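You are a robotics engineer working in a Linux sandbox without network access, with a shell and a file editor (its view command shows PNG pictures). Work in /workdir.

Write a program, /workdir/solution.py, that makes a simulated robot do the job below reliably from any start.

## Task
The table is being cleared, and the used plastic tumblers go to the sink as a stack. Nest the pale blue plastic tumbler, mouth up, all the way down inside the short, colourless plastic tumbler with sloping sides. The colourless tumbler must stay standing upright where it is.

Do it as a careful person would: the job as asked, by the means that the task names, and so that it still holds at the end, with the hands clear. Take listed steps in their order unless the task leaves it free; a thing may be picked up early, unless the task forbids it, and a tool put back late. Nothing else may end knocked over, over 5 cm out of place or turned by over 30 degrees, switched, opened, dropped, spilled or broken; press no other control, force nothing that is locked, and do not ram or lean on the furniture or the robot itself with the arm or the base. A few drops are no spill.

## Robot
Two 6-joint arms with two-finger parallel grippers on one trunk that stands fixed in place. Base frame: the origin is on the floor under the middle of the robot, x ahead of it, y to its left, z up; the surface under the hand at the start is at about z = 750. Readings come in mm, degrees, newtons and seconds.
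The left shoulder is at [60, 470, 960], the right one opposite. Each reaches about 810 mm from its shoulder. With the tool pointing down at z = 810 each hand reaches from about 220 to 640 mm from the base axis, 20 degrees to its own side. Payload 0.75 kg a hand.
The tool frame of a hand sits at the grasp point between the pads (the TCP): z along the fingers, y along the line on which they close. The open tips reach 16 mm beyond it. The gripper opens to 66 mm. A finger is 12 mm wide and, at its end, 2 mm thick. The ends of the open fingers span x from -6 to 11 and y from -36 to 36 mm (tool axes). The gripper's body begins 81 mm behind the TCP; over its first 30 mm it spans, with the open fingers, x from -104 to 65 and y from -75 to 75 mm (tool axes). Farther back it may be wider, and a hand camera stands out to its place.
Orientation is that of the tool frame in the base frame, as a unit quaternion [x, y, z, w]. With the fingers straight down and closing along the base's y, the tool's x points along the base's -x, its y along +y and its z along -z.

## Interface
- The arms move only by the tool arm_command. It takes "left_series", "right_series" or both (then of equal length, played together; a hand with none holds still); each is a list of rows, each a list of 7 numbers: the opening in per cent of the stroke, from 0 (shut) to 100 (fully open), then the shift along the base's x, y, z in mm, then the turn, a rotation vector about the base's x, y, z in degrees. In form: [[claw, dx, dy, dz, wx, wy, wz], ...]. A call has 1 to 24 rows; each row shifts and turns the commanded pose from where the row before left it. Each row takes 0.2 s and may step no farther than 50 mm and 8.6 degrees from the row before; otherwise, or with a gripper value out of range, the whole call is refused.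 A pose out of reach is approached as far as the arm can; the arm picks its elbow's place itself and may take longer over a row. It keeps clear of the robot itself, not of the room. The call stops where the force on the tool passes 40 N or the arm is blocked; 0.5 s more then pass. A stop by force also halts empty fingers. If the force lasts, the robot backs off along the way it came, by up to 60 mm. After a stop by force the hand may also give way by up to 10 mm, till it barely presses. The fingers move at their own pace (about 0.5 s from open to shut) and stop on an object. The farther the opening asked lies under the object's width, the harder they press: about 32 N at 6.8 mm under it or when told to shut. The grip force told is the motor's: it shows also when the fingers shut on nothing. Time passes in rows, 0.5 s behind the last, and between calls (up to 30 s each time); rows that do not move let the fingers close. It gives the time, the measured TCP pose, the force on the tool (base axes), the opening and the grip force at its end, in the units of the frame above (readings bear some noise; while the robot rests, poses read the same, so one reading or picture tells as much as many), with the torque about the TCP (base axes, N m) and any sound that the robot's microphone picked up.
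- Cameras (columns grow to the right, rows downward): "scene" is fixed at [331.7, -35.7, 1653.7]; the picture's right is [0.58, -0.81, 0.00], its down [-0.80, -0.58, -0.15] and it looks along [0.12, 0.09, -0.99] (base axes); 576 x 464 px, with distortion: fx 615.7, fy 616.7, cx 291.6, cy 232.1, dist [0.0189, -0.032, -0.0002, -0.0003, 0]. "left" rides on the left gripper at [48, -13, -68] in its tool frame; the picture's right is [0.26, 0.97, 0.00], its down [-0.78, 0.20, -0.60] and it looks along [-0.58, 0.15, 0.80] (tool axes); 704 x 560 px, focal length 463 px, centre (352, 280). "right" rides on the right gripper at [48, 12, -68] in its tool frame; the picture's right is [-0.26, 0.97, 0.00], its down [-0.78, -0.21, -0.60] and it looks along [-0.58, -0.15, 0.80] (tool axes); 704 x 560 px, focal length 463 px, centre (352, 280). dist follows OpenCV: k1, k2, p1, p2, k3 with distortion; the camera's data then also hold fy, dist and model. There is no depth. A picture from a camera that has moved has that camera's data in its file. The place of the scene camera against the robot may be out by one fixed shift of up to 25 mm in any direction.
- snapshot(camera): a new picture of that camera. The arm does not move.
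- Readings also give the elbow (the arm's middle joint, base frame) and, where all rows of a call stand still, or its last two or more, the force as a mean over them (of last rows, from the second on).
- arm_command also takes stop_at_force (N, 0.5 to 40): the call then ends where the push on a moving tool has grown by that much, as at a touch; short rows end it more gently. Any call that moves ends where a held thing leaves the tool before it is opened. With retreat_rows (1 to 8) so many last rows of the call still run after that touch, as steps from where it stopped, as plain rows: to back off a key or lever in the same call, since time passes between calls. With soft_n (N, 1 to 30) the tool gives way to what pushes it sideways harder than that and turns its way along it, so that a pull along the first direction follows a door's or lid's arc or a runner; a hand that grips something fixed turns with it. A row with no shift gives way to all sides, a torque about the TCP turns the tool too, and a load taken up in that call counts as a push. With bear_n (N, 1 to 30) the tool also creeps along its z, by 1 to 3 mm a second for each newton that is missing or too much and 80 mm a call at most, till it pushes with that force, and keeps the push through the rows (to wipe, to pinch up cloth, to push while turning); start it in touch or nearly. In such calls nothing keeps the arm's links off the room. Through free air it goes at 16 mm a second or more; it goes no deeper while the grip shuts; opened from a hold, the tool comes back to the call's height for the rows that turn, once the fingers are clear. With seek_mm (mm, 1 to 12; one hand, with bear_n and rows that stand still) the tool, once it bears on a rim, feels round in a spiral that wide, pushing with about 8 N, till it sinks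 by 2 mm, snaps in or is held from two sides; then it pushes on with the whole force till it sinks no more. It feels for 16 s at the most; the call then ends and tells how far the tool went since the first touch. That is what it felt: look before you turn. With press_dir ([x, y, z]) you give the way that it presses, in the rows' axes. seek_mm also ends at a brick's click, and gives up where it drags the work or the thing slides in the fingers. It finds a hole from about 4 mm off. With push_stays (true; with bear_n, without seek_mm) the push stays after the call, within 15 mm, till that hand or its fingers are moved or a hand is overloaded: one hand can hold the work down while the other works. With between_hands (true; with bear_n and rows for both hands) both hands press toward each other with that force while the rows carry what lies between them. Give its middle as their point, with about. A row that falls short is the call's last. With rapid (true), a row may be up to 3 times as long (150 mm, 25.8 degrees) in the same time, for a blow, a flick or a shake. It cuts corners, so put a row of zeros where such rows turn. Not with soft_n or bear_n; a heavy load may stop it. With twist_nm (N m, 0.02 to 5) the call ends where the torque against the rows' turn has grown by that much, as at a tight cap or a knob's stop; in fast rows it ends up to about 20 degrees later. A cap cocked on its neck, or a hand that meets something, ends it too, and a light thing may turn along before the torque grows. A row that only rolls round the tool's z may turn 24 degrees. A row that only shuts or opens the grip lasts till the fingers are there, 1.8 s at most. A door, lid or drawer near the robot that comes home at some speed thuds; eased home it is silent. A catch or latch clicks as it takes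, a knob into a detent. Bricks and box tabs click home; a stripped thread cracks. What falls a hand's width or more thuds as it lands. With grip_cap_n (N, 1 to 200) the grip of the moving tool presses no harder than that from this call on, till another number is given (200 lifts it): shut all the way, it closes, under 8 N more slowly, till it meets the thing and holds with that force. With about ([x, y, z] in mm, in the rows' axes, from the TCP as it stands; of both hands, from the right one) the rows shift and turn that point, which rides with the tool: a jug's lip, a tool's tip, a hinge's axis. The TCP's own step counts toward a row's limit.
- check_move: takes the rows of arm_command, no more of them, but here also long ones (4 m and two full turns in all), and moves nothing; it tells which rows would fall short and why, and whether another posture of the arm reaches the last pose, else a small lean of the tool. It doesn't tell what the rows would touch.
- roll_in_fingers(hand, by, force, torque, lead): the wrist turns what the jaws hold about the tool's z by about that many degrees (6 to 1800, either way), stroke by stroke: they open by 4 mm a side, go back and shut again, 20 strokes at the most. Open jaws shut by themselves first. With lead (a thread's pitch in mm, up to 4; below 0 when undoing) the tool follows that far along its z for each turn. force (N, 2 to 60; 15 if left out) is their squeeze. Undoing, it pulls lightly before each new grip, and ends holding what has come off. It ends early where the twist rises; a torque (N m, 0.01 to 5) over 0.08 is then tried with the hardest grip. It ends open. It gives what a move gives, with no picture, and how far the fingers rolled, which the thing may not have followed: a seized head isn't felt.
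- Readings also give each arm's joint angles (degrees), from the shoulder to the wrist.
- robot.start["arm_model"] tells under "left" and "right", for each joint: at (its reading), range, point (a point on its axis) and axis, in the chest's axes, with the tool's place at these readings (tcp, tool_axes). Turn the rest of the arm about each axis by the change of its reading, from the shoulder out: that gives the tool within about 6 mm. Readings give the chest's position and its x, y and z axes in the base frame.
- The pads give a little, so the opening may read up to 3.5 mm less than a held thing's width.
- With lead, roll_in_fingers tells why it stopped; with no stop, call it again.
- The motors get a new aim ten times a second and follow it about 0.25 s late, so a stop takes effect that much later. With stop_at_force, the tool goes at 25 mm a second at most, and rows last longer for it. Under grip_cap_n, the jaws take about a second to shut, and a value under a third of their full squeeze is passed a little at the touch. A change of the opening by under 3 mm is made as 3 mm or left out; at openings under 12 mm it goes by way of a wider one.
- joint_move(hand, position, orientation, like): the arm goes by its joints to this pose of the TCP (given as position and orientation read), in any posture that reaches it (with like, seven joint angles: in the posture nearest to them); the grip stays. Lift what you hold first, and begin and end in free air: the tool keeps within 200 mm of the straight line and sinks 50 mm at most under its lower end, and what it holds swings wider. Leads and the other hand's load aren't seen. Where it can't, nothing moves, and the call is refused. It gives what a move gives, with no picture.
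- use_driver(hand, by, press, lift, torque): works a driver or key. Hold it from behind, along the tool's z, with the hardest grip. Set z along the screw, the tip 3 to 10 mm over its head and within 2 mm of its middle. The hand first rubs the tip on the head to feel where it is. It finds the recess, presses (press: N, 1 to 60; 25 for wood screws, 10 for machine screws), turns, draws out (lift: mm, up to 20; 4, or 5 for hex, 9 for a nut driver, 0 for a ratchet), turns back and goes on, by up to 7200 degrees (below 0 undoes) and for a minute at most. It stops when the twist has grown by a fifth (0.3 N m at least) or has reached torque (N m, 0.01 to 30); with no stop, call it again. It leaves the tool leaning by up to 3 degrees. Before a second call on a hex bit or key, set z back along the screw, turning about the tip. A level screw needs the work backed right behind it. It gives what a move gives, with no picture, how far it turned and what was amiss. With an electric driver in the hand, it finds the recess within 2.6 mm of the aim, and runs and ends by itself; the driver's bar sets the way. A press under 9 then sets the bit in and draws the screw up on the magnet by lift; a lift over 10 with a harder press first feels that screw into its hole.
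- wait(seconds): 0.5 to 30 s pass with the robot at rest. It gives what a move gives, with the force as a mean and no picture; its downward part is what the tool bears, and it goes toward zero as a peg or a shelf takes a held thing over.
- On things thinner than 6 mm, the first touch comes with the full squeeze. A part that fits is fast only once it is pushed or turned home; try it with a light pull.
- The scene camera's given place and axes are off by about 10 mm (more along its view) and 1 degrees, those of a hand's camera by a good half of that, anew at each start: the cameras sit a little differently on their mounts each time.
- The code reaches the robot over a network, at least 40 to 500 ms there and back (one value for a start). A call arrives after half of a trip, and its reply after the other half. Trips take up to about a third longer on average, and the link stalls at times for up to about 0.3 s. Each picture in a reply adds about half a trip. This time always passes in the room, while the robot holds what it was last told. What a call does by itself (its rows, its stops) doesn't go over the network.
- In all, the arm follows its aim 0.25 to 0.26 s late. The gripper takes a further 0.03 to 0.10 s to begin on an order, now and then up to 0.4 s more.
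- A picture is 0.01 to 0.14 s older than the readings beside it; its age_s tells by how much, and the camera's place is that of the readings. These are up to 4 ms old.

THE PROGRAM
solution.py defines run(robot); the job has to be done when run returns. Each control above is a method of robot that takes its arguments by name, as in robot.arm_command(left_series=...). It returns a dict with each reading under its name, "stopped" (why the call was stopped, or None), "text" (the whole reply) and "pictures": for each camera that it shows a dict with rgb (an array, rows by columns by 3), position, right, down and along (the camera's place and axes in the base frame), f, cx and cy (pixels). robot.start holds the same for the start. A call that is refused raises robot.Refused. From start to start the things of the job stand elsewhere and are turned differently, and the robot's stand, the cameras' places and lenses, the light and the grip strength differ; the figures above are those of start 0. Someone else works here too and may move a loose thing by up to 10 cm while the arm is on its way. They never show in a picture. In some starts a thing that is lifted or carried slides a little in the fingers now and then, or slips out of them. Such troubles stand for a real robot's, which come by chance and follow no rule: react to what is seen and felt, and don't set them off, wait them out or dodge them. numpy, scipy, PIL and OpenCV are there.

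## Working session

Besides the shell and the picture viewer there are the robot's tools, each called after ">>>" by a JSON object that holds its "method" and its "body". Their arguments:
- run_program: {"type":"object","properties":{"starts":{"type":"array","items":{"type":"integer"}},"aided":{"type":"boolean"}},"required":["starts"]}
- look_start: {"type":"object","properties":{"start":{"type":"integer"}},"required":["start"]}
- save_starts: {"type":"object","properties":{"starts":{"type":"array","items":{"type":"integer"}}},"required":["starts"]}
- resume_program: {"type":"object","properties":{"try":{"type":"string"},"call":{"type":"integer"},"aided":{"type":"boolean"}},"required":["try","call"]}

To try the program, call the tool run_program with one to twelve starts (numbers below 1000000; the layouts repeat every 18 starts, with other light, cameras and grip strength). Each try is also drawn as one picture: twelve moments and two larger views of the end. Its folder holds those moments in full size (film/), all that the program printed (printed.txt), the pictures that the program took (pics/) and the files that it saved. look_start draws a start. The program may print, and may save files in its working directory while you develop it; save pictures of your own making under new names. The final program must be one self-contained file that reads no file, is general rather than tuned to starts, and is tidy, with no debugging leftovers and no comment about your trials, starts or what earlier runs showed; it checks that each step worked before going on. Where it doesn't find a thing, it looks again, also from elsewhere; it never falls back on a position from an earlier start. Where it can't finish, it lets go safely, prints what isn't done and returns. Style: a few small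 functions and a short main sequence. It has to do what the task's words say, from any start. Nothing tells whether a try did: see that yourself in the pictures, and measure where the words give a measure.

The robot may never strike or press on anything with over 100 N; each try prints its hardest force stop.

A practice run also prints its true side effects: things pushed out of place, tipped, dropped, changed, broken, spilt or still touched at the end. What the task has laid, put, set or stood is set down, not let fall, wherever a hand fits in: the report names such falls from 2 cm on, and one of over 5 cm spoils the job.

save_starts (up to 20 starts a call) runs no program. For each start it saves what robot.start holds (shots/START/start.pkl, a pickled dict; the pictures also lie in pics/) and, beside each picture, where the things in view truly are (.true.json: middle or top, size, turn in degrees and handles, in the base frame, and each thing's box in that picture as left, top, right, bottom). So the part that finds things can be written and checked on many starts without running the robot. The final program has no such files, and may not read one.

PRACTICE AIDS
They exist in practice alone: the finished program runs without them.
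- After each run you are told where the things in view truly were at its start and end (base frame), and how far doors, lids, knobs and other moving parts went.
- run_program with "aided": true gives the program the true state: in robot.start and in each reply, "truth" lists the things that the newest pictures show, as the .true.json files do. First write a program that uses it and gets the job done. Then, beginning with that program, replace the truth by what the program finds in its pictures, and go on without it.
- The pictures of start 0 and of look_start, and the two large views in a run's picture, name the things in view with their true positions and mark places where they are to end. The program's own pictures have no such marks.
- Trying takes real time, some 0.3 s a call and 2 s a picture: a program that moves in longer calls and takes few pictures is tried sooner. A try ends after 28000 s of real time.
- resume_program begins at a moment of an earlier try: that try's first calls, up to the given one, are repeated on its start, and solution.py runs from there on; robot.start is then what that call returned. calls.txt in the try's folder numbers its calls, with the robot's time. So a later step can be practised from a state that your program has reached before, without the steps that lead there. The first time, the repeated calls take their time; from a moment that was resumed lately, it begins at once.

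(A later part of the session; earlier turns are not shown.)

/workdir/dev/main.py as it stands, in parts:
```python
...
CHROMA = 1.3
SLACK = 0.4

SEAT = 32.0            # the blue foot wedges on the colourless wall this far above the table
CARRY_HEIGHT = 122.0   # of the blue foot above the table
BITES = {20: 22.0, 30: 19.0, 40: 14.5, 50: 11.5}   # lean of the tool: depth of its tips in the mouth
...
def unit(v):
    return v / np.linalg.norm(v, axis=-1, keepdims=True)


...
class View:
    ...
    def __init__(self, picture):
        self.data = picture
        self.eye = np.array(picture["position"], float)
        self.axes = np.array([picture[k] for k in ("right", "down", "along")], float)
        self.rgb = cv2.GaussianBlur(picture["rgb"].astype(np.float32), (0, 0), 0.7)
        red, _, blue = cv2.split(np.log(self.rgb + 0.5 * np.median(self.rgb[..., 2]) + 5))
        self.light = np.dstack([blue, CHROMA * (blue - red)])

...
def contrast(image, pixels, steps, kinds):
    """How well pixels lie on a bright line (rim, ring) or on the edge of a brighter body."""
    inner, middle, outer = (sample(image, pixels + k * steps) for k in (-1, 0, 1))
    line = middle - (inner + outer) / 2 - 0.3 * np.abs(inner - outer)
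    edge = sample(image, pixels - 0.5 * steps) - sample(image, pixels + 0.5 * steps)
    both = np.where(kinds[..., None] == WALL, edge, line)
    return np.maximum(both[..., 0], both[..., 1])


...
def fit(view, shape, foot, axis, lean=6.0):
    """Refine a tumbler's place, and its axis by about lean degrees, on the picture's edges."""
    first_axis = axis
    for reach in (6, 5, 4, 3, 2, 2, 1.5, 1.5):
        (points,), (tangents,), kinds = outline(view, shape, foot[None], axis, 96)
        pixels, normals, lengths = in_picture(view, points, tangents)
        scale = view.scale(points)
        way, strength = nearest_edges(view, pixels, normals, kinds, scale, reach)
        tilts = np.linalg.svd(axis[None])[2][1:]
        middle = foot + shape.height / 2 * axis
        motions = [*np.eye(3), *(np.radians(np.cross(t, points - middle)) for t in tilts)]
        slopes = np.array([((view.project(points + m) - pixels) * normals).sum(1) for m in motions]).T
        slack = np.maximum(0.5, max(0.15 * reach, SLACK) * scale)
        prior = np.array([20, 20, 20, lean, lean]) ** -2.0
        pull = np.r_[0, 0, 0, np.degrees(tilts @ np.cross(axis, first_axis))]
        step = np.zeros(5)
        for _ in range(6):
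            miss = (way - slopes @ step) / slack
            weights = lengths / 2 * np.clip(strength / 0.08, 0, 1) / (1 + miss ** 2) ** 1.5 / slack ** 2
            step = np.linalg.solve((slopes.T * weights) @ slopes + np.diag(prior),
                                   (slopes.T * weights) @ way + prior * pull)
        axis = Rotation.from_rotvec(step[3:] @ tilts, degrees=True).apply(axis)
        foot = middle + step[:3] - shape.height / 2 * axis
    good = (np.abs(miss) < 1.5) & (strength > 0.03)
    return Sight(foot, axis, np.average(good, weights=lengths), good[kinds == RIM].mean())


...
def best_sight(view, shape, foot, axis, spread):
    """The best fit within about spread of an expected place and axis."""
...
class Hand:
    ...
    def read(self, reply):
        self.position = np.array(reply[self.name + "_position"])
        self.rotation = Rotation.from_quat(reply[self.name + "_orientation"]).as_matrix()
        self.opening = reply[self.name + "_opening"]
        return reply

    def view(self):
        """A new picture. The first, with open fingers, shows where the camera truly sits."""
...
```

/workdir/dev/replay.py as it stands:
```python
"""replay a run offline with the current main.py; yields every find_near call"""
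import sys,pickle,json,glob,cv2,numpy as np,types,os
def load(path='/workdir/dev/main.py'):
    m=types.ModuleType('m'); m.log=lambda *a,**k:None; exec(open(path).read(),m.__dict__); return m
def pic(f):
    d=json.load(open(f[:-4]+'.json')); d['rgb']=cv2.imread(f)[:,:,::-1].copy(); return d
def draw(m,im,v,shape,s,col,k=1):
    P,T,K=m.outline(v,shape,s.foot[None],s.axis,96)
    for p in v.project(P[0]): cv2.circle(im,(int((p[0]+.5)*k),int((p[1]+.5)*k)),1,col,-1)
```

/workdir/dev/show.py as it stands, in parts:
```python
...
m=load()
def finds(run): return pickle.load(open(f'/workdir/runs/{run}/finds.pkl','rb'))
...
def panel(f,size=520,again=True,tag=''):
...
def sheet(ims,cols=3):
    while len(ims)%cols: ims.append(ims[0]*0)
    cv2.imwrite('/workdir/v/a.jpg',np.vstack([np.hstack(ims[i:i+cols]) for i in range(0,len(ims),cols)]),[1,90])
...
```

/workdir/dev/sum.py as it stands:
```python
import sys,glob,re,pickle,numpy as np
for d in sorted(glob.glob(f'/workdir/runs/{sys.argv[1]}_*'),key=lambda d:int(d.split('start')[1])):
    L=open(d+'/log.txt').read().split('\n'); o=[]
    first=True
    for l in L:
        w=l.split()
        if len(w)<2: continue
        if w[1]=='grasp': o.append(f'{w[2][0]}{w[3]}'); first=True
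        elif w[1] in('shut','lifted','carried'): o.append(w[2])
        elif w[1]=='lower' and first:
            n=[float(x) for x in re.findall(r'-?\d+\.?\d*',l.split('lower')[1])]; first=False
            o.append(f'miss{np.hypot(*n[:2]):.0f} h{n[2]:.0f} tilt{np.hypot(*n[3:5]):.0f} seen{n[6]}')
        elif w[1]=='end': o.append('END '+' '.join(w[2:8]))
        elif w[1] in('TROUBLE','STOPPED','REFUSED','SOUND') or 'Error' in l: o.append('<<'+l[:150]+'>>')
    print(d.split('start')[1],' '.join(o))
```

>>> {"method": "run_program", "body": {"starts": [100,101,102,103,104,105,106,107,108,109,110,111]}}

```text
start 100: the program ran to its end; ended at 146 s after 84 calls; force stops 0; side effects: beaker tipped; beaker was pushed out of place; beaker is still touched; picture: runs/010_start100/film.png
truly, at the start (base frame, mm): blue plastic tumbler middle [550.0, 90.0, 803.0], turned -145.0 degrees; short plastic tumbler middle [419.0, -188.0, 793.0], turned -105.0 degrees; rice crumb middle [607.0, -232.0, 753.0], turned 120.0 degrees; rice crumb middle [600.0, -298.0, 753.0], turned 50.0 degrees; rice crumb middle [612.0, -276.0, 753.0], turned -90.0 degrees; rice crumb middle [640.0, -252.0, 753.0], turned -20.0 degrees
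truly, at the end (base frame, mm): blue plastic tumbler middle [380.0, -184.0, 961.0], turned 176.0 degrees; short plastic tumbler middle [491.0, -139.0, 780.0], turned -78.0 degrees; rice crumb middle [607.0, -232.0, 753.0], turned 120.0 degrees
the colourless tumbler is not where it was seen
the colourless tumbler is not where it was seen

start 101: the program ran to its end; ended at 41 s after 33 calls; force stops 0; side effects: none; picture: runs/010_start101/film.png
truly, at the start (base frame, mm): blue plastic tumbler middle [340.0, 79.0, 803.0], turned -17.0 degrees; short plastic tumbler middle [308.0, -131.0, 793.0], turned 130.0 degrees; rice crumb middle [557.0, -182.0, 753.0], turned 120.0 degrees; rice crumb middle [550.0, -248.0, 753.0], turned 50.0 degrees; rice crumb middle [562.0, -226.0, 753.0], turned -90.0 degrees; rice crumb middle [590.0, -202.0, 753.0], turned -20.0 degrees
truly, at the end (base frame, mm): blue plastic tumbler middle [307.0, -130.0, 835.0], turned -25.0 degrees; short plastic tumbler middle [307.0, -129.0, 793.0], turned 130.0 degrees; rice crumb middle [557.0, -182.0, 753.0], turned 120.0 degrees; rice crumb middle [550.0, -248.0, 753.0], turned 50.0 degrees; rice crumb middle [562.0, -226.0, 753.0], turned -90.0 degrees; rice crumb middle [590.0, -202.0, 753.0], turned -20.0 degrees; rice crumb middle [622.0, -214.0, 753.0], turned -170.0 degrees
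done

start 102: the program ran to its end; ended at 45 s after 37 calls; force stops 0; side effects: none; picture: runs/010_start102/film.png
truly, at the start (base frame, mm): blue plastic tumbler middle [469.0, -7.0, 803.0], turned -82.0 degrees; short plastic tumbler middle [331.0, -129.0, 793.0], turned 2.0 degrees; rice crumb middle [557.0, -232.0, 753.0], turned 120.0 degrees; rice crumb middle [550.0, -298.0, 753.0], turned 50.0 degrees; rice crumb middle [562.0, -276.0, 753.0], turned -90.0 degrees; rice crumb middle [590.0, -252.0, 753.0], turned -20.0 degrees; rice crumb middle [622.0, -264.0, 753.0], turned -170.0 degrees; dirty spoon middle [730.0, -361.0, 766.0], turned 0.0 degrees; dish rag middle [669.0, 214.0, 753.0], its own corners [[570.0, 320.0, 754.0], [652.0, 72.0, 754.0], [762.0, 109.0, 755.0], [684.0, 354.0, 753.0]], 99% lying open
truly, at the end (base frame, mm): blue plastic tumbler middle [331.0, -128.0, 835.0], turned -81.0 degrees; short plastic tumbler middle [331.0, -127.0, 793.0], turned 2.0 degrees; rice crumb middle [557.0, -232.0, 753.0], turned 120.0 degrees; rice crumb middle [562.0, -276.0, 753.0], turned -90.0 degrees; rice crumb middle [550.0, -298.0, 753.0], turned 50.0 degrees; rice crumb middle [590.0, -252.0, 753.0], turned -20.0 degrees; rice crumb middle [622.0, -264.0, 753.0], turned -170.0 degrees
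done

start 103: the program ran to its end; ended at 45 s after 36 calls; force stops 0; side effects: none; picture: runs/010_start103/film.png
truly, at the start (base frame, mm): blue plastic tumbler middle [474.0, 275.0, 803.0], turned -90.0 degrees; short plastic tumbler middle [344.0, -8.0, 793.0], turned -7.0 degrees; rice crumb middle [557.0, -132.0, 753.0], turned 120.0 degrees; rice crumb middle [562.0, -176.0, 753.0], turned -90.0 degrees; rice crumb middle [550.0, -198.0, 753.0], turned 50.0 degrees; rice crumb middle [590.0, -152.0, 753.0], turned -20.0 degrees
truly, at the end (base frame, mm): blue plastic tumbler middle [344.0, -9.0, 835.0], turned -118.0 degrees; short plastic tumbler middle [343.0, -9.0, 793.0], turned -7.0 degrees; rice crumb middle [557.0, -132.0, 753.0], turned 120.0 degrees; dirty spoon middle [730.0, -261.0, 766.0], turned 0.0 degrees; swirl plate middle [710.0, -292.0, 761.0], turned -90.0 degrees
done

start 104: the program ran to its end; ended at 39 s after 30 calls; force stops 0; side effects: none; picture: runs/010_start104/film.png
truly, at the start (base frame, mm): blue plastic tumbler middle [300.0, 204.0, 803.0], turned -177.0 degrees; short plastic tumbler middle [267.0, -141.0, 793.0], turned -148.0 degrees; rice crumb middle [507.0, -182.0, 753.0], turned 120.0 degrees; rice crumb middle [512.0, -226.0, 753.0], turned -90.0 degrees; rice crumb middle [500.0, -248.0, 753.0], turned 50.0 degrees; rice crumb middle [540.0, -202.0, 753.0], turned -20.0 degrees
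truly, at the end (base frame, mm): blue plastic tumbler middle [266.0, -142.0, 835.0], turned 151.0 degrees; short plastic tumbler middle [266.0, -142.0, 793.0], turned -149.0 degrees; rice crumb middle [507.0, -182.0, 753.0], turned 120.0 degrees; rice crumb middle [512.0, -226.0, 753.0], turned -90.0 degrees; rice crumb middle [500.0, -248.0, 753.0], turned 50.0 degrees; rice crumb middle [540.0, -202.0, 753.0], turned -20.0 degrees; rice crumb middle [572.0, -214.0, 753.0], turned -170.0 degrees
done

start 105: the program ran to its end; ended at 35 s after 32 calls; force stops 0; side effects: none; picture: runs/010_start105/film.png
truly, at the start (base frame, mm): blue plastic tumbler middle [439.0, 159.0, 803.0], turned 176.0 degrees; short plastic tumbler middle [465.0, -65.0, 793.0], turned -64.0 degrees; rice crumb middle [507.0, -232.0, 753.0], turned 120.0 degrees; dish rag middle [619.0, 214.0, 753.0], its own corners [[520.0, 320.0, 754.0], [602.0, 72.0, 754.0], [712.0, 109.0, 755.0], [634.0, 354.0, 753.0]], 99% lying open; rice crumb middle [512.0, -276.0, 753.0], turned -90.0 degrees; rice crumb middle [500.0, -298.0, 753.0], turned 50.0 degrees; rice crumb middle [540.0, -252.0, 753.0], turned -20.0 degrees
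truly, at the end (base frame, mm): blue plastic tumbler middle [465.0, -66.0, 836.0], turned 161.0 degrees; short plastic tumbler middle [466.0, -66.0, 793.0], turned -64.0 degrees; rice crumb middle [507.0, -232.0, 753.0], turned 120.0 degrees; rice crumb middle [512.0, -276.0, 753.0], turned -90.0 degrees; rice crumb middle [540.0, -252.0, 753.0], turned -20.0 degrees; rice crumb middle [500.0, -298.0, 753.0], turned 50.0 degrees; rice crumb middle [572.0, -264.0, 753.0], turned -170.0 degrees; flower mug middle [734.0, 64.0, 798.0], turned 73.0 degrees; swirl plate middle [660.0, -392.0, 761.0], turned -90.0 degrees; dish rag middle [619.0, 214.0, 753.0], its own corners [[520.0, 320.0, 754.0], [602.0, 72.0, 754.0], [712.0, 109.0, 755.0], [634.0, 354.0, 753.0]], 99% lying open
done

start 106: the program ran to its end; ended at 37 s after 33 calls; force stops 0; side effects: none; picture: runs/010_start106/film.png
truly, at the start (base frame, mm): blue plastic tumbler middle [526.0, 88.0, 803.0], turned -168.0 degrees; short plastic tumbler middle [383.0, -37.0, 793.0], turned 78.0 degrees; rice crumb middle [607.0, -182.0, 753.0], turned 120.0 degrees; rice crumb middle [600.0, -248.0, 753.0], turned 50.0 degrees; rice crumb middle [612.0, -226.0, 753.0], turned -90.0 degrees; rice crumb middle [640.0, -202.0, 753.0], turned -20.0 degrees
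truly, at the end (base frame, mm): blue plastic tumbler middle [382.0, -37.0, 835.0], turned 173.0 degrees; short plastic tumbler middle [382.0, -37.0, 793.0], turned 78.0 degrees; rice crumb middle [612.0, -226.0, 753.0], turned -90.0 degrees; rice crumb middle [640.0, -202.0, 753.0], turned -20.0 degrees; rice crumb middle [672.0, -214.0, 753.0], turned -170.0 degrees
done

start 107: the program ran to its end; ended at 37 s after 33 calls; force stops 0; side effects: none; picture: runs/010_start107/film.png
truly, at the start (base frame, mm): blue plastic tumbler middle [447.0, 63.0, 803.0], turned -125.0 degrees; short plastic tumbler middle [396.0, -213.0, 793.0], turned 150.0 degrees; rice crumb middle [550.0, -248.0, 753.0], turned 50.0 degrees; rice crumb middle [557.0, -182.0, 753.0], turned 120.0 degrees; rice crumb middle [562.0, -226.0, 753.0], turned -90.0 degrees; rice crumb middle [590.0, -202.0, 753.0], turned -20.0 degrees; rice crumb middle [622.0, -214.0, 753.0], turned -170.0 degrees; dirty spoon middle [730.0, -311.0, 766.0], turned 0.0 degrees
truly, at the end (base frame, mm): blue plastic tumbler middle [396.0, -215.0, 835.0], turned -153.0 degrees; short plastic tumbler middle [396.0, -215.0, 793.0], turned 150.0 degrees; rice crumb middle [550.0, -248.0, 753.0], turned 50.0 degrees; rice crumb middle [562.0, -226.0, 753.0], turned -90.0 degrees; rice crumb middle [557.0, -182.0, 753.0], turned 120.0 degrees; rice crumb middle [590.0, -202.0, 753.0], turned -20.0 degrees; rice crumb middle [622.0, -214.0, 753.0], turned -170.0 degrees; dirty spoon middle [730.0, -311.0, 766.0], turned 0.0 degrees; swirl plate middle [710.0, -342.0, 761.0], turned -90.0 degrees; dirty teaspoon middle [763.0, -196.0, 790.0], turned -104.0 degrees; blue pattern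 bowl middle [778.0, -165.0, 776.0], turned -90.0 degrees; dirty teaspoon middle [794.0, -197.0, 790.0], turned -64.0 degrees
done

start 108: the program ran to its end; ended at 72 s after 54 calls; force stops 0; side effects: none; picture: runs/010_start108/film.png
truly, at the start (base frame, mm): blue plastic tumbler middle [510.0, 181.0, 803.0], turned -12.0 degrees; short plastic tumbler middle [543.0, -73.0, 793.0], turned 19.0 degrees
truly, at the end (base frame, mm): blue plastic tumbler middle [544.0, -71.0, 835.0], turned -42.0 degrees; short plastic tumbler middle [544.0, -71.0, 793.0], turned 18.0 degrees; rice crumb middle [607.0, -232.0, 753.0], turned 120.0 degrees; rice crumb middle [640.0, -252.0, 753.0], turned -20.0 degrees; rice crumb middle [612.0, -276.0, 753.0], turned -90.0 degrees; dirty teaspoon middle [813.0, -246.0, 790.0], turned -104.0 degrees; blue pattern bowl middle [828.0, -215.0, 776.0], turned -90.0 degrees; dish rag middle [719.0, 214.0, 753.0], its own corners [[620.0, 320.0, 754.0], [702.0, 72.0, 754.0], [812.0, 109.0, 755.0], [734.0, 354.0, 753.0]], 99% lying open; dirty teaspoon middle [844.0, -247.0, 790.0], turned -64.0 degrees; flower mug middle [834.0, 64.0, 798.0], turned 73.0 degrees; dirty spoon middle [780.0, -361.0, 766.0], turned 0.0 degrees; swirl plate middle [760.0, -392.0, 761.0], turned -90.0 degrees; empty sachet middle [836.0, 210.0, 756.0], its own corners [[798.0, 220.0, 750.0], [836.0, 171.0, 751.0], [873.0, 201.0, 750.0], [836.0, 249.0, 750.0]], 100% lying open
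done

start 109: the program ran to its end; ended at 34 s after 32 calls; force stops 0; side effects: none; picture: runs/010_start109/film.png
truly, at the start (base frame, mm): blue plastic tumbler middle [417.0, 146.0, 803.0], turned -169.0 degrees; short plastic tumbler middle [355.0, -50.0, 793.0], turned -179.0 degrees; rice crumb middle [557.0, -182.0, 753.0], turned 120.0 degrees
truly, at the end (base frame, mm): blue plastic tumbler middle [355.0, -51.0, 835.0], turned 172.0 degrees; short plastic tumbler middle [355.0, -51.0, 793.0], turned -179.0 degrees
done

start 110: the program ran to its end; ended at 51 s after 42 calls; force stops 0; side effects: none; picture: runs/010_start110/film.png
truly, at the start (base frame, mm): blue plastic tumbler middle [393.0, 159.0, 803.0], turned 131.0 degrees; short plastic tumbler middle [558.0, 10.0, 793.0], turned 5.0 degrees
truly, at the end (base frame, mm): blue plastic tumbler middle [559.0, 9.0, 835.0], turned 120.0 degrees; short plastic tumbler middle [558.0, 9.0, 793.0], turned 7.0 degrees; rice crumb middle [607.0, -132.0, 753.0], turned 120.0 degrees; rice crumb middle [640.0, -152.0, 753.0], turned -20.0 degrees; rice crumb middle [672.0, -164.0, 753.0], turned -170.0 degrees; flower mug middle [834.0, 164.0, 798.0], turned 73.0 degrees; dirty teaspoon middle [813.0, -146.0, 790.0], turned -104.0 degrees; blue pattern bowl middle [828.0, -115.0, 776.0], turned -90.0 degrees; dirty teaspoon middle [844.0, -147.0, 790.0], turned -64.0 degrees; swirl plate middle [760.0, -292.0, 761.0], turned -90.0 degrees; dish rag middle [719.0, 314.0, 753.0], its own corners [[620.0, 420.0, 754.0], [702.0, 172.0, 754.0], [812.0, 209.0, 755.0], [734.0, 454.0, 753.0]], 99% lying open; empty sachet middle [836.0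, 310.0, 756.0], its own corners [[798.0, 320.0, 750.0], [836.0, 271.0, 751.0], [873.0, 301.0, 750.0], [836.0, 349.0, 750.0]], 100% lying open
done

start 111: the program ran to its end; ended at 37 s after 34 calls; force stops 0; side effects: none; picture: runs/010_start111/film.png
truly, at the start (base frame, mm): blue plastic tumbler middle [411.0, 166.0, 803.0], turned -56.0 degrees; short plastic tumbler middle [320.0, -45.0, 793.0], turned -178.0 degrees; rice crumb middle [507.0, -232.0, 753.0], turned 120.0 degrees; rice crumb middle [512.0, -276.0, 753.0], turned -90.0 degrees; rice crumb middle [540.0, -252.0, 753.0], turned -20.0 degrees; rice crumb middle [500.0, -298.0, 753.0], turned 50.0 degrees; rice crumb middle [572.0, -264.0, 753.0], turned -170.0 degrees
truly, at the end (base frame, mm): blue plastic tumbler middle [319.0, -46.0, 835.0], turned -79.0 degrees; short plastic tumbler middle [319.0, -46.0, 793.0], turned -178.0 degrees; rice crumb middle [512.0, -276.0, 753.0], turned -90.0 degrees; rice crumb middle [572.0, -264.0, 753.0], turned -170.0 degrees; dish rag middle [619.0, 214.0, 753.0], its own corners [[520.0, 320.0, 754.0], [602.0, 72.0, 754.0], [712.0, 109.0, 755.0], [634.0, 354.0, 753.0]], 99% lying open; flower mug middle [734.0, 64.0, 798.0], turned 73.0 degrees
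done
```

```bash
cd /workdir && python3 dev/sum.py 010; cut -c1-170 runs/010_start100/log.txt | head -40
```

```text
100 l20 3.1 3.1 3.1 r20 5.0 4.7 4.7 miss10 h138 tilt5 seen0.76 r40 5.3 4.7 4.7 <<78@None TROUBLE the colourless tumbler is not where it was seen >> r40 4.7 <<83@None TROUBLE the colourless tumbler is not where it was seen >> <<84@145.4 SOUND ['heard: thud'] >>
101 r20 4.8 4.6 4.4 miss12 h133 tilt5 seen0.89 END [0.3 -1.2 31.2] 0.17 0.86 0.83
102 r30 4.1 3.7 3.7 miss15 h135 tilt9 seen0.87 END [0.4 -1.5 31.0] 0.62 0.84 0.81
103 l20 4.4 4.2 3.7 miss20 h138 tilt9 seen0.89 END [-0.0 1.2 31.1] 0.21 0.87 0.88
104 l30 3.8 3.8 3.8 miss6 h127 tilt4 seen0.94 END [-0.0 1.4 31.5] 0.21 0.82 0.86
105 l40 5.7 4.0 4.0 miss30 h141 tilt12 seen0.92 END [-0.0 1.1 31.8] 0.33 0.88 0.86
106 l20 4.6 4.6 4.6 miss2 h132 tilt1 seen0.93 END [-0.1 1.2 30.8] 0.02 0.90 0.89
107 r30 3.9 3.9 3.9 miss6 h135 tilt6 seen0.92 END [0.9 -0.5 31.5] 0.52 0.68 0.78
108 l30 5.3 5.1 5.0 r30 4.7 4.5 4.5 miss5 h124 tilt1 seen0.83 END [0.8 -0.2 32.0] 0.91 0.64 0.75
109 l20 4.5 4.5 4.5 miss5 h136 tilt2 seen0.9 END [-0.2 1.3 31.0] 0.29 0.84 0.88
110 l40 5.5 3.8 3.4 miss43 h138 tilt16 seen0.88 END [0.8 1.2 30.7] 0.51 0.84 0.80
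111 l20 4.0 3.7 3.7 miss4 h137 tilt3 seen0.94 END [-0.0 0.9 31.7] 0.18 0.90 0.88
1@None plan [530.0 79.5 750.0] [397.2 -199.2 750.0] [5.8 8.7 8.6 12.0 11.2 11.1 12.0 12.0 12.0 11.2 11.2 8.6 8.6 5.0 4.5 -1.2 -7.7 -10.3 -10.3 -10.3] 
1@None grasp left 20 -1 [380.0 -40.0 750.0] 
4@None offset left [-4.0 -4.0 5.1] 86.8 
4@None pick [24.2 11.7 -124.2] [-0.2 -4.7 57.1] 1.00 
6@None pick [-1.1 3.7 -75.2] [0.1 -4.8 57.1] 0.86 
8@None pick [-1.0 -0.6 -50.4] [0.1 -4.8 57.1] 0.85 
10@None pick [-0.5 -0.4 -6.5] [0.1 -4.8 57.1] 0.80 
12@None pick [-1.0 -0.4 0.0] [0.0 -4.9 57.1] 0.79 
13@22.8 shut 3.1 [20.6 14.3 -1.4] 
15@26.2 lifted 3.1 
16@28.6 carried 3.1 
24@None plan [373.9 -52.0 750.0] [397.4 -199.1 750.0] [18.0] 
24@None grasp right 20 -1 [397.4 -199.1 782.0] 
26@None offset right [0.8 1.5 3.7] 84.4 
26@None pick [25.5 9.5 -123.4] [-1.3 3.1 57.2] 0.96 
28@None pick [3.7 -2.0 -69.7] [-1.2 3.1 57.2] 0.91 
30@None pick [-3.2 -3.4 -55.5] [-1.1 3.1 57.2] 0.87 
32@None pick [-1.6 1.5 -6.5] [-1.2 3.0 57.2] 0.83 
34@None pick [-0.2 2.9 2.7] [-1.1 3.0 57.2] 0.73 
35@66.0 shut 5.0 [23.0 6.1 1.9] 
37@69.0 lifted 4.7 
38@70.9 carried 4.7 
41@None lower [5.8 8.0 137.9] [-2.4 -3.9 57.1] 0.76 0.71 4.7 
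43@None lower [3.6 0.0 122.7] [-1.5 -1.0 57.3] 0.80 0.64 4.7 
45@None lower [-0.7 1.7 104.8] [0.1 0.2 57.3] 0.88 0.54 4.7 
47@None lower [-1.8 2.0 84.7] [-0.0 0.0 57.3] 0.92 0.54 4.7 
49@None lower [1.5 -0.6 65.1] [-0.1 0.1 57.3] 0.85 0.54 4.7 
51@None lower [1.8 -1.8 44.9] [-0.6 -0.2 57.3] 0.77 0.54 4.7 
53@None lower [1.7 -0.1 33.5] [-0.3 -0.1 57.3] 0.66 0.54 4.7 
55@None lower [1.9 0.8 33.2] [-0.4 -0.5 57.3] 0.68 0.54 4.7 
57@None lower [2.1 1.0 33.1] [-0.5 -0.5 57.3] 0.69 0.54 4.7 
61@None plan [398.4 -200.9 750.0] [399.2 -197.5 750.0] [-4.6 -10.6 -10.6 -10.6 -10.6 -10.6 -10.6 -10.6 -10.6 -10.6 -10.6 -10.6 -10.6 -10.6 -10.6 -10.6 -10.6 -10.6 -10.6 -
61@None grasp right 40 -1 [399.2 -197.5 782.0] 
64@None pick [24.8 7.5 -84.8] [-1.3 2.9 57.2] 0.77 
66@None pick [6.6 0.6 -76.5] [-1.5 2.9 57.2] 0.84 
68@None pick [-2.3 -1.9 -53.5] [-1.6 2.9 57.2] 0.82 
70@None pick [0.9 2.9 -5.6] [-2.0 2.8 57.2] 0.78 
72@None pick [-0.9 1.4 0.5] [-2.2 2.7 57.2] 0.80 
73@123.4 shut 5.3 [27.9 8.9 36.2] 
75@126.4 lifted 4.7 
```

View /workdir/runs/010_start100/film.png

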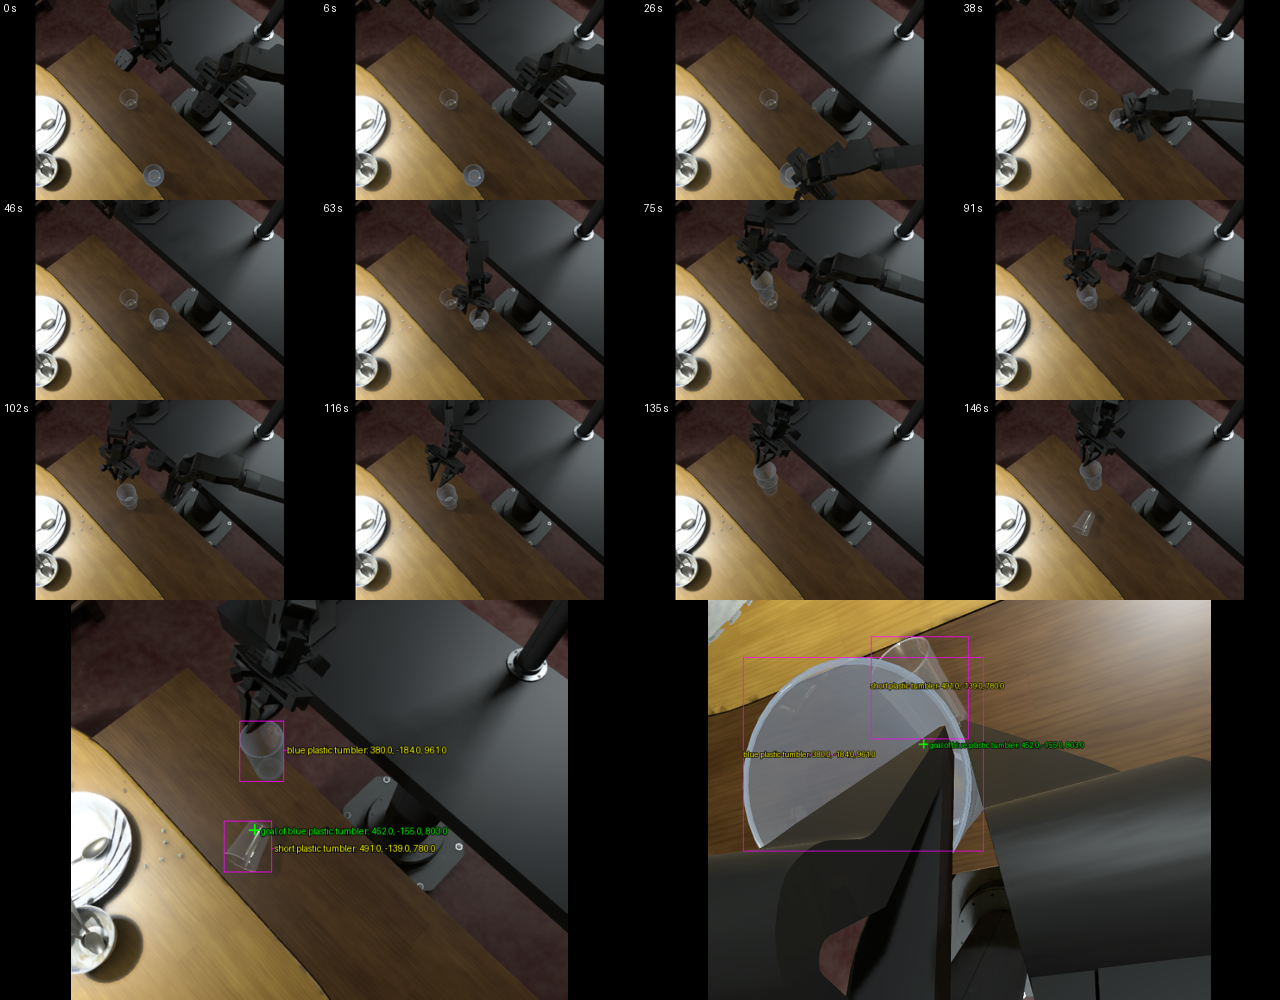

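```bash
cd /workdir && python3 - <<'E'
import sys; sys.path.insert(0,'/workdir/dev')
from show import *
F=finds('010_start100'); idx=[i for i,f in enumerate(F) if 'nested' in f['who'] or (f['n'] in(40,45) and f['shape']!='blue')]
ims=[panel(F[i],400) for i in idx]
im=cv2.imdecode(F[idx[-1]]['png'],1)[:,:,::-1]; ims.append(cv2.resize(im[:,72:632],(400,400)))
sheet(ims,4)
E
```

```text
 40 ['run', 'attempt', 'find_near'] colourless 0.69 0.69 0.76 [0. 0. 0.] [-2.17 -4.4  57.09]
 45 ['attempt', 'lower_in', 'find_near'] colourless 0.54 0.54 0.46 [0. 0. 0.] [-2.25 -4.62 57.07]
 60 ['attempt', 'nested', 'find_near'] colourless 0.47 0.47 0.47 [0. 0. 0.] [-2.15 -4.47 57.09]
```

View /workdir/v/a.jpg

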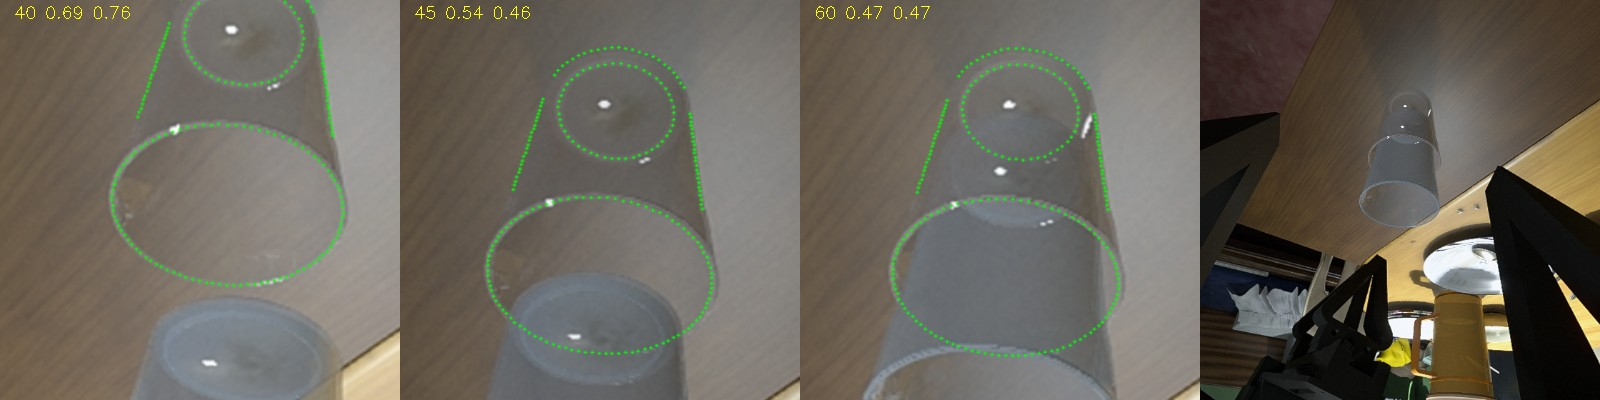

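```bash
cd /workdir && python3 - <<'E'
s=open('dev/main.py').read()
s=s.replace("self.light = np.dstack([blue, CHROMA * (blue - red)])","self.light = np.dstack([blue, CHROMA * (blue - red), -DARK * red])")
s=s.replace("return np.maximum(both[..., 0], both[..., 1])","return np.maximum(np.maximum(both[..., 0], both[..., 1]), both[..., 2])")
s=s.replace("SLACK = 0.4\n","SLACK = 0.4\nDARK = 0\nFAINT = 0.03\n").replace("(strength > 0.03)","(strength > FAINT)")
open('dev/main.py','w').write(s)
E
cat > dev/null.py <<'E'
import sys; sys.path.insert(0,'/workdir/dev')
from show import *
from multiprocessing import Pool
cv2.setNumThreads(1)
def one(run):
    out=[]; F=[f for f in finds(run) if f['shape']!='blue']
    if 'start100' in run: F=F[:5]
    for k,f in enumerate((F[0],F[-2],F[-1])):
        v=view(f); foot,axis=f['out'][:2]
        t=m.best_sight(v,m.CLEAR,foot,axis,20).seen
        side=np.cross(m.UP,m.unit(foot-v.eye)); side=m.unit(side)
        n=[m.best_sight(v,m.CLEAR,foot+d*side,axis,20).seen for d in (-85,85)]
        out.append((t,max(n),run))
    return out
if __name__=='__main__':
    runs=[f'010_start{i}' for i in (100,102,103,107,108,110)]+[f'009_start{i}' for i in (0,10,17,18)]
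    for cfg in sys.argv[1:]:
        exec(cfg,m.__dict__)
        R=sum(Pool(2).map(one,runs),[])
        print(cfg,'true',np.sort([r[0] for r in R])[:7],'null',np.sort([r[1] for r in R])[::-1][:7],'median',np.median([r[1] for r in R]).round(2))
E
time python3 dev/null.py "DARK=0;FAINT=.03" "DARK=0;FAINT=.02" "DARK=0;FAINT=.012" "DARK=.7;FAINT=.03" "DARK=.7;FAINT=.02" "DARK=0;CHROMA=2;FAINT=.03" "DARK=.5;CHROMA=2;FAINT=.02"
```

```text
DARK=0;FAINT=.03 true [0.47 0.54 0.56 0.65 0.67 0.68 0.68] null [0.34 0.34 0.33 0.32 0.28 0.28 0.27] median 0.18
DARK=0;FAINT=.02 true [0.5  0.57 0.61 0.68 0.69 0.71 0.72] null [0.43 0.42 0.4  0.38 0.38 0.38 0.38] median 0.26
DARK=0;FAINT=.012 true [0.56 0.59 0.64 0.7  0.73 0.74 0.74] null [0.5  0.49 0.48 0.47 0.47 0.47 0.47] median 0.37
DARK=.7;FAINT=.03 true [0.56 0.66 0.67 0.67 0.71 0.72 0.74] null [0.35 0.35 0.32 0.32 0.31 0.3  0.29] median 0.2
DARK=.7;FAINT=.02 true [0.6  0.72 0.72 0.73 0.76 0.76 0.77] null [0.48 0.43 0.43 0.42 0.42 0.39 0.39] median 0.31
DARK=0;CHROMA=2;FAINT=.03 true [0.49 0.59 0.6  0.68 0.68 0.69 0.7 ] null [0.4  0.37 0.37 0.35 0.35 0.33 0.31] median 0.22
DARK=.5;CHROMA=2;FAINT=.02 true [0.62 0.7  0.75 0.75 0.76 0.77 0.78] null [0.51 0.48 0.48 0.46 0.45 0.43 0.43] median 0.34
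real	2m34.256s
user	4m21.046s
sys	0m3.991s
```

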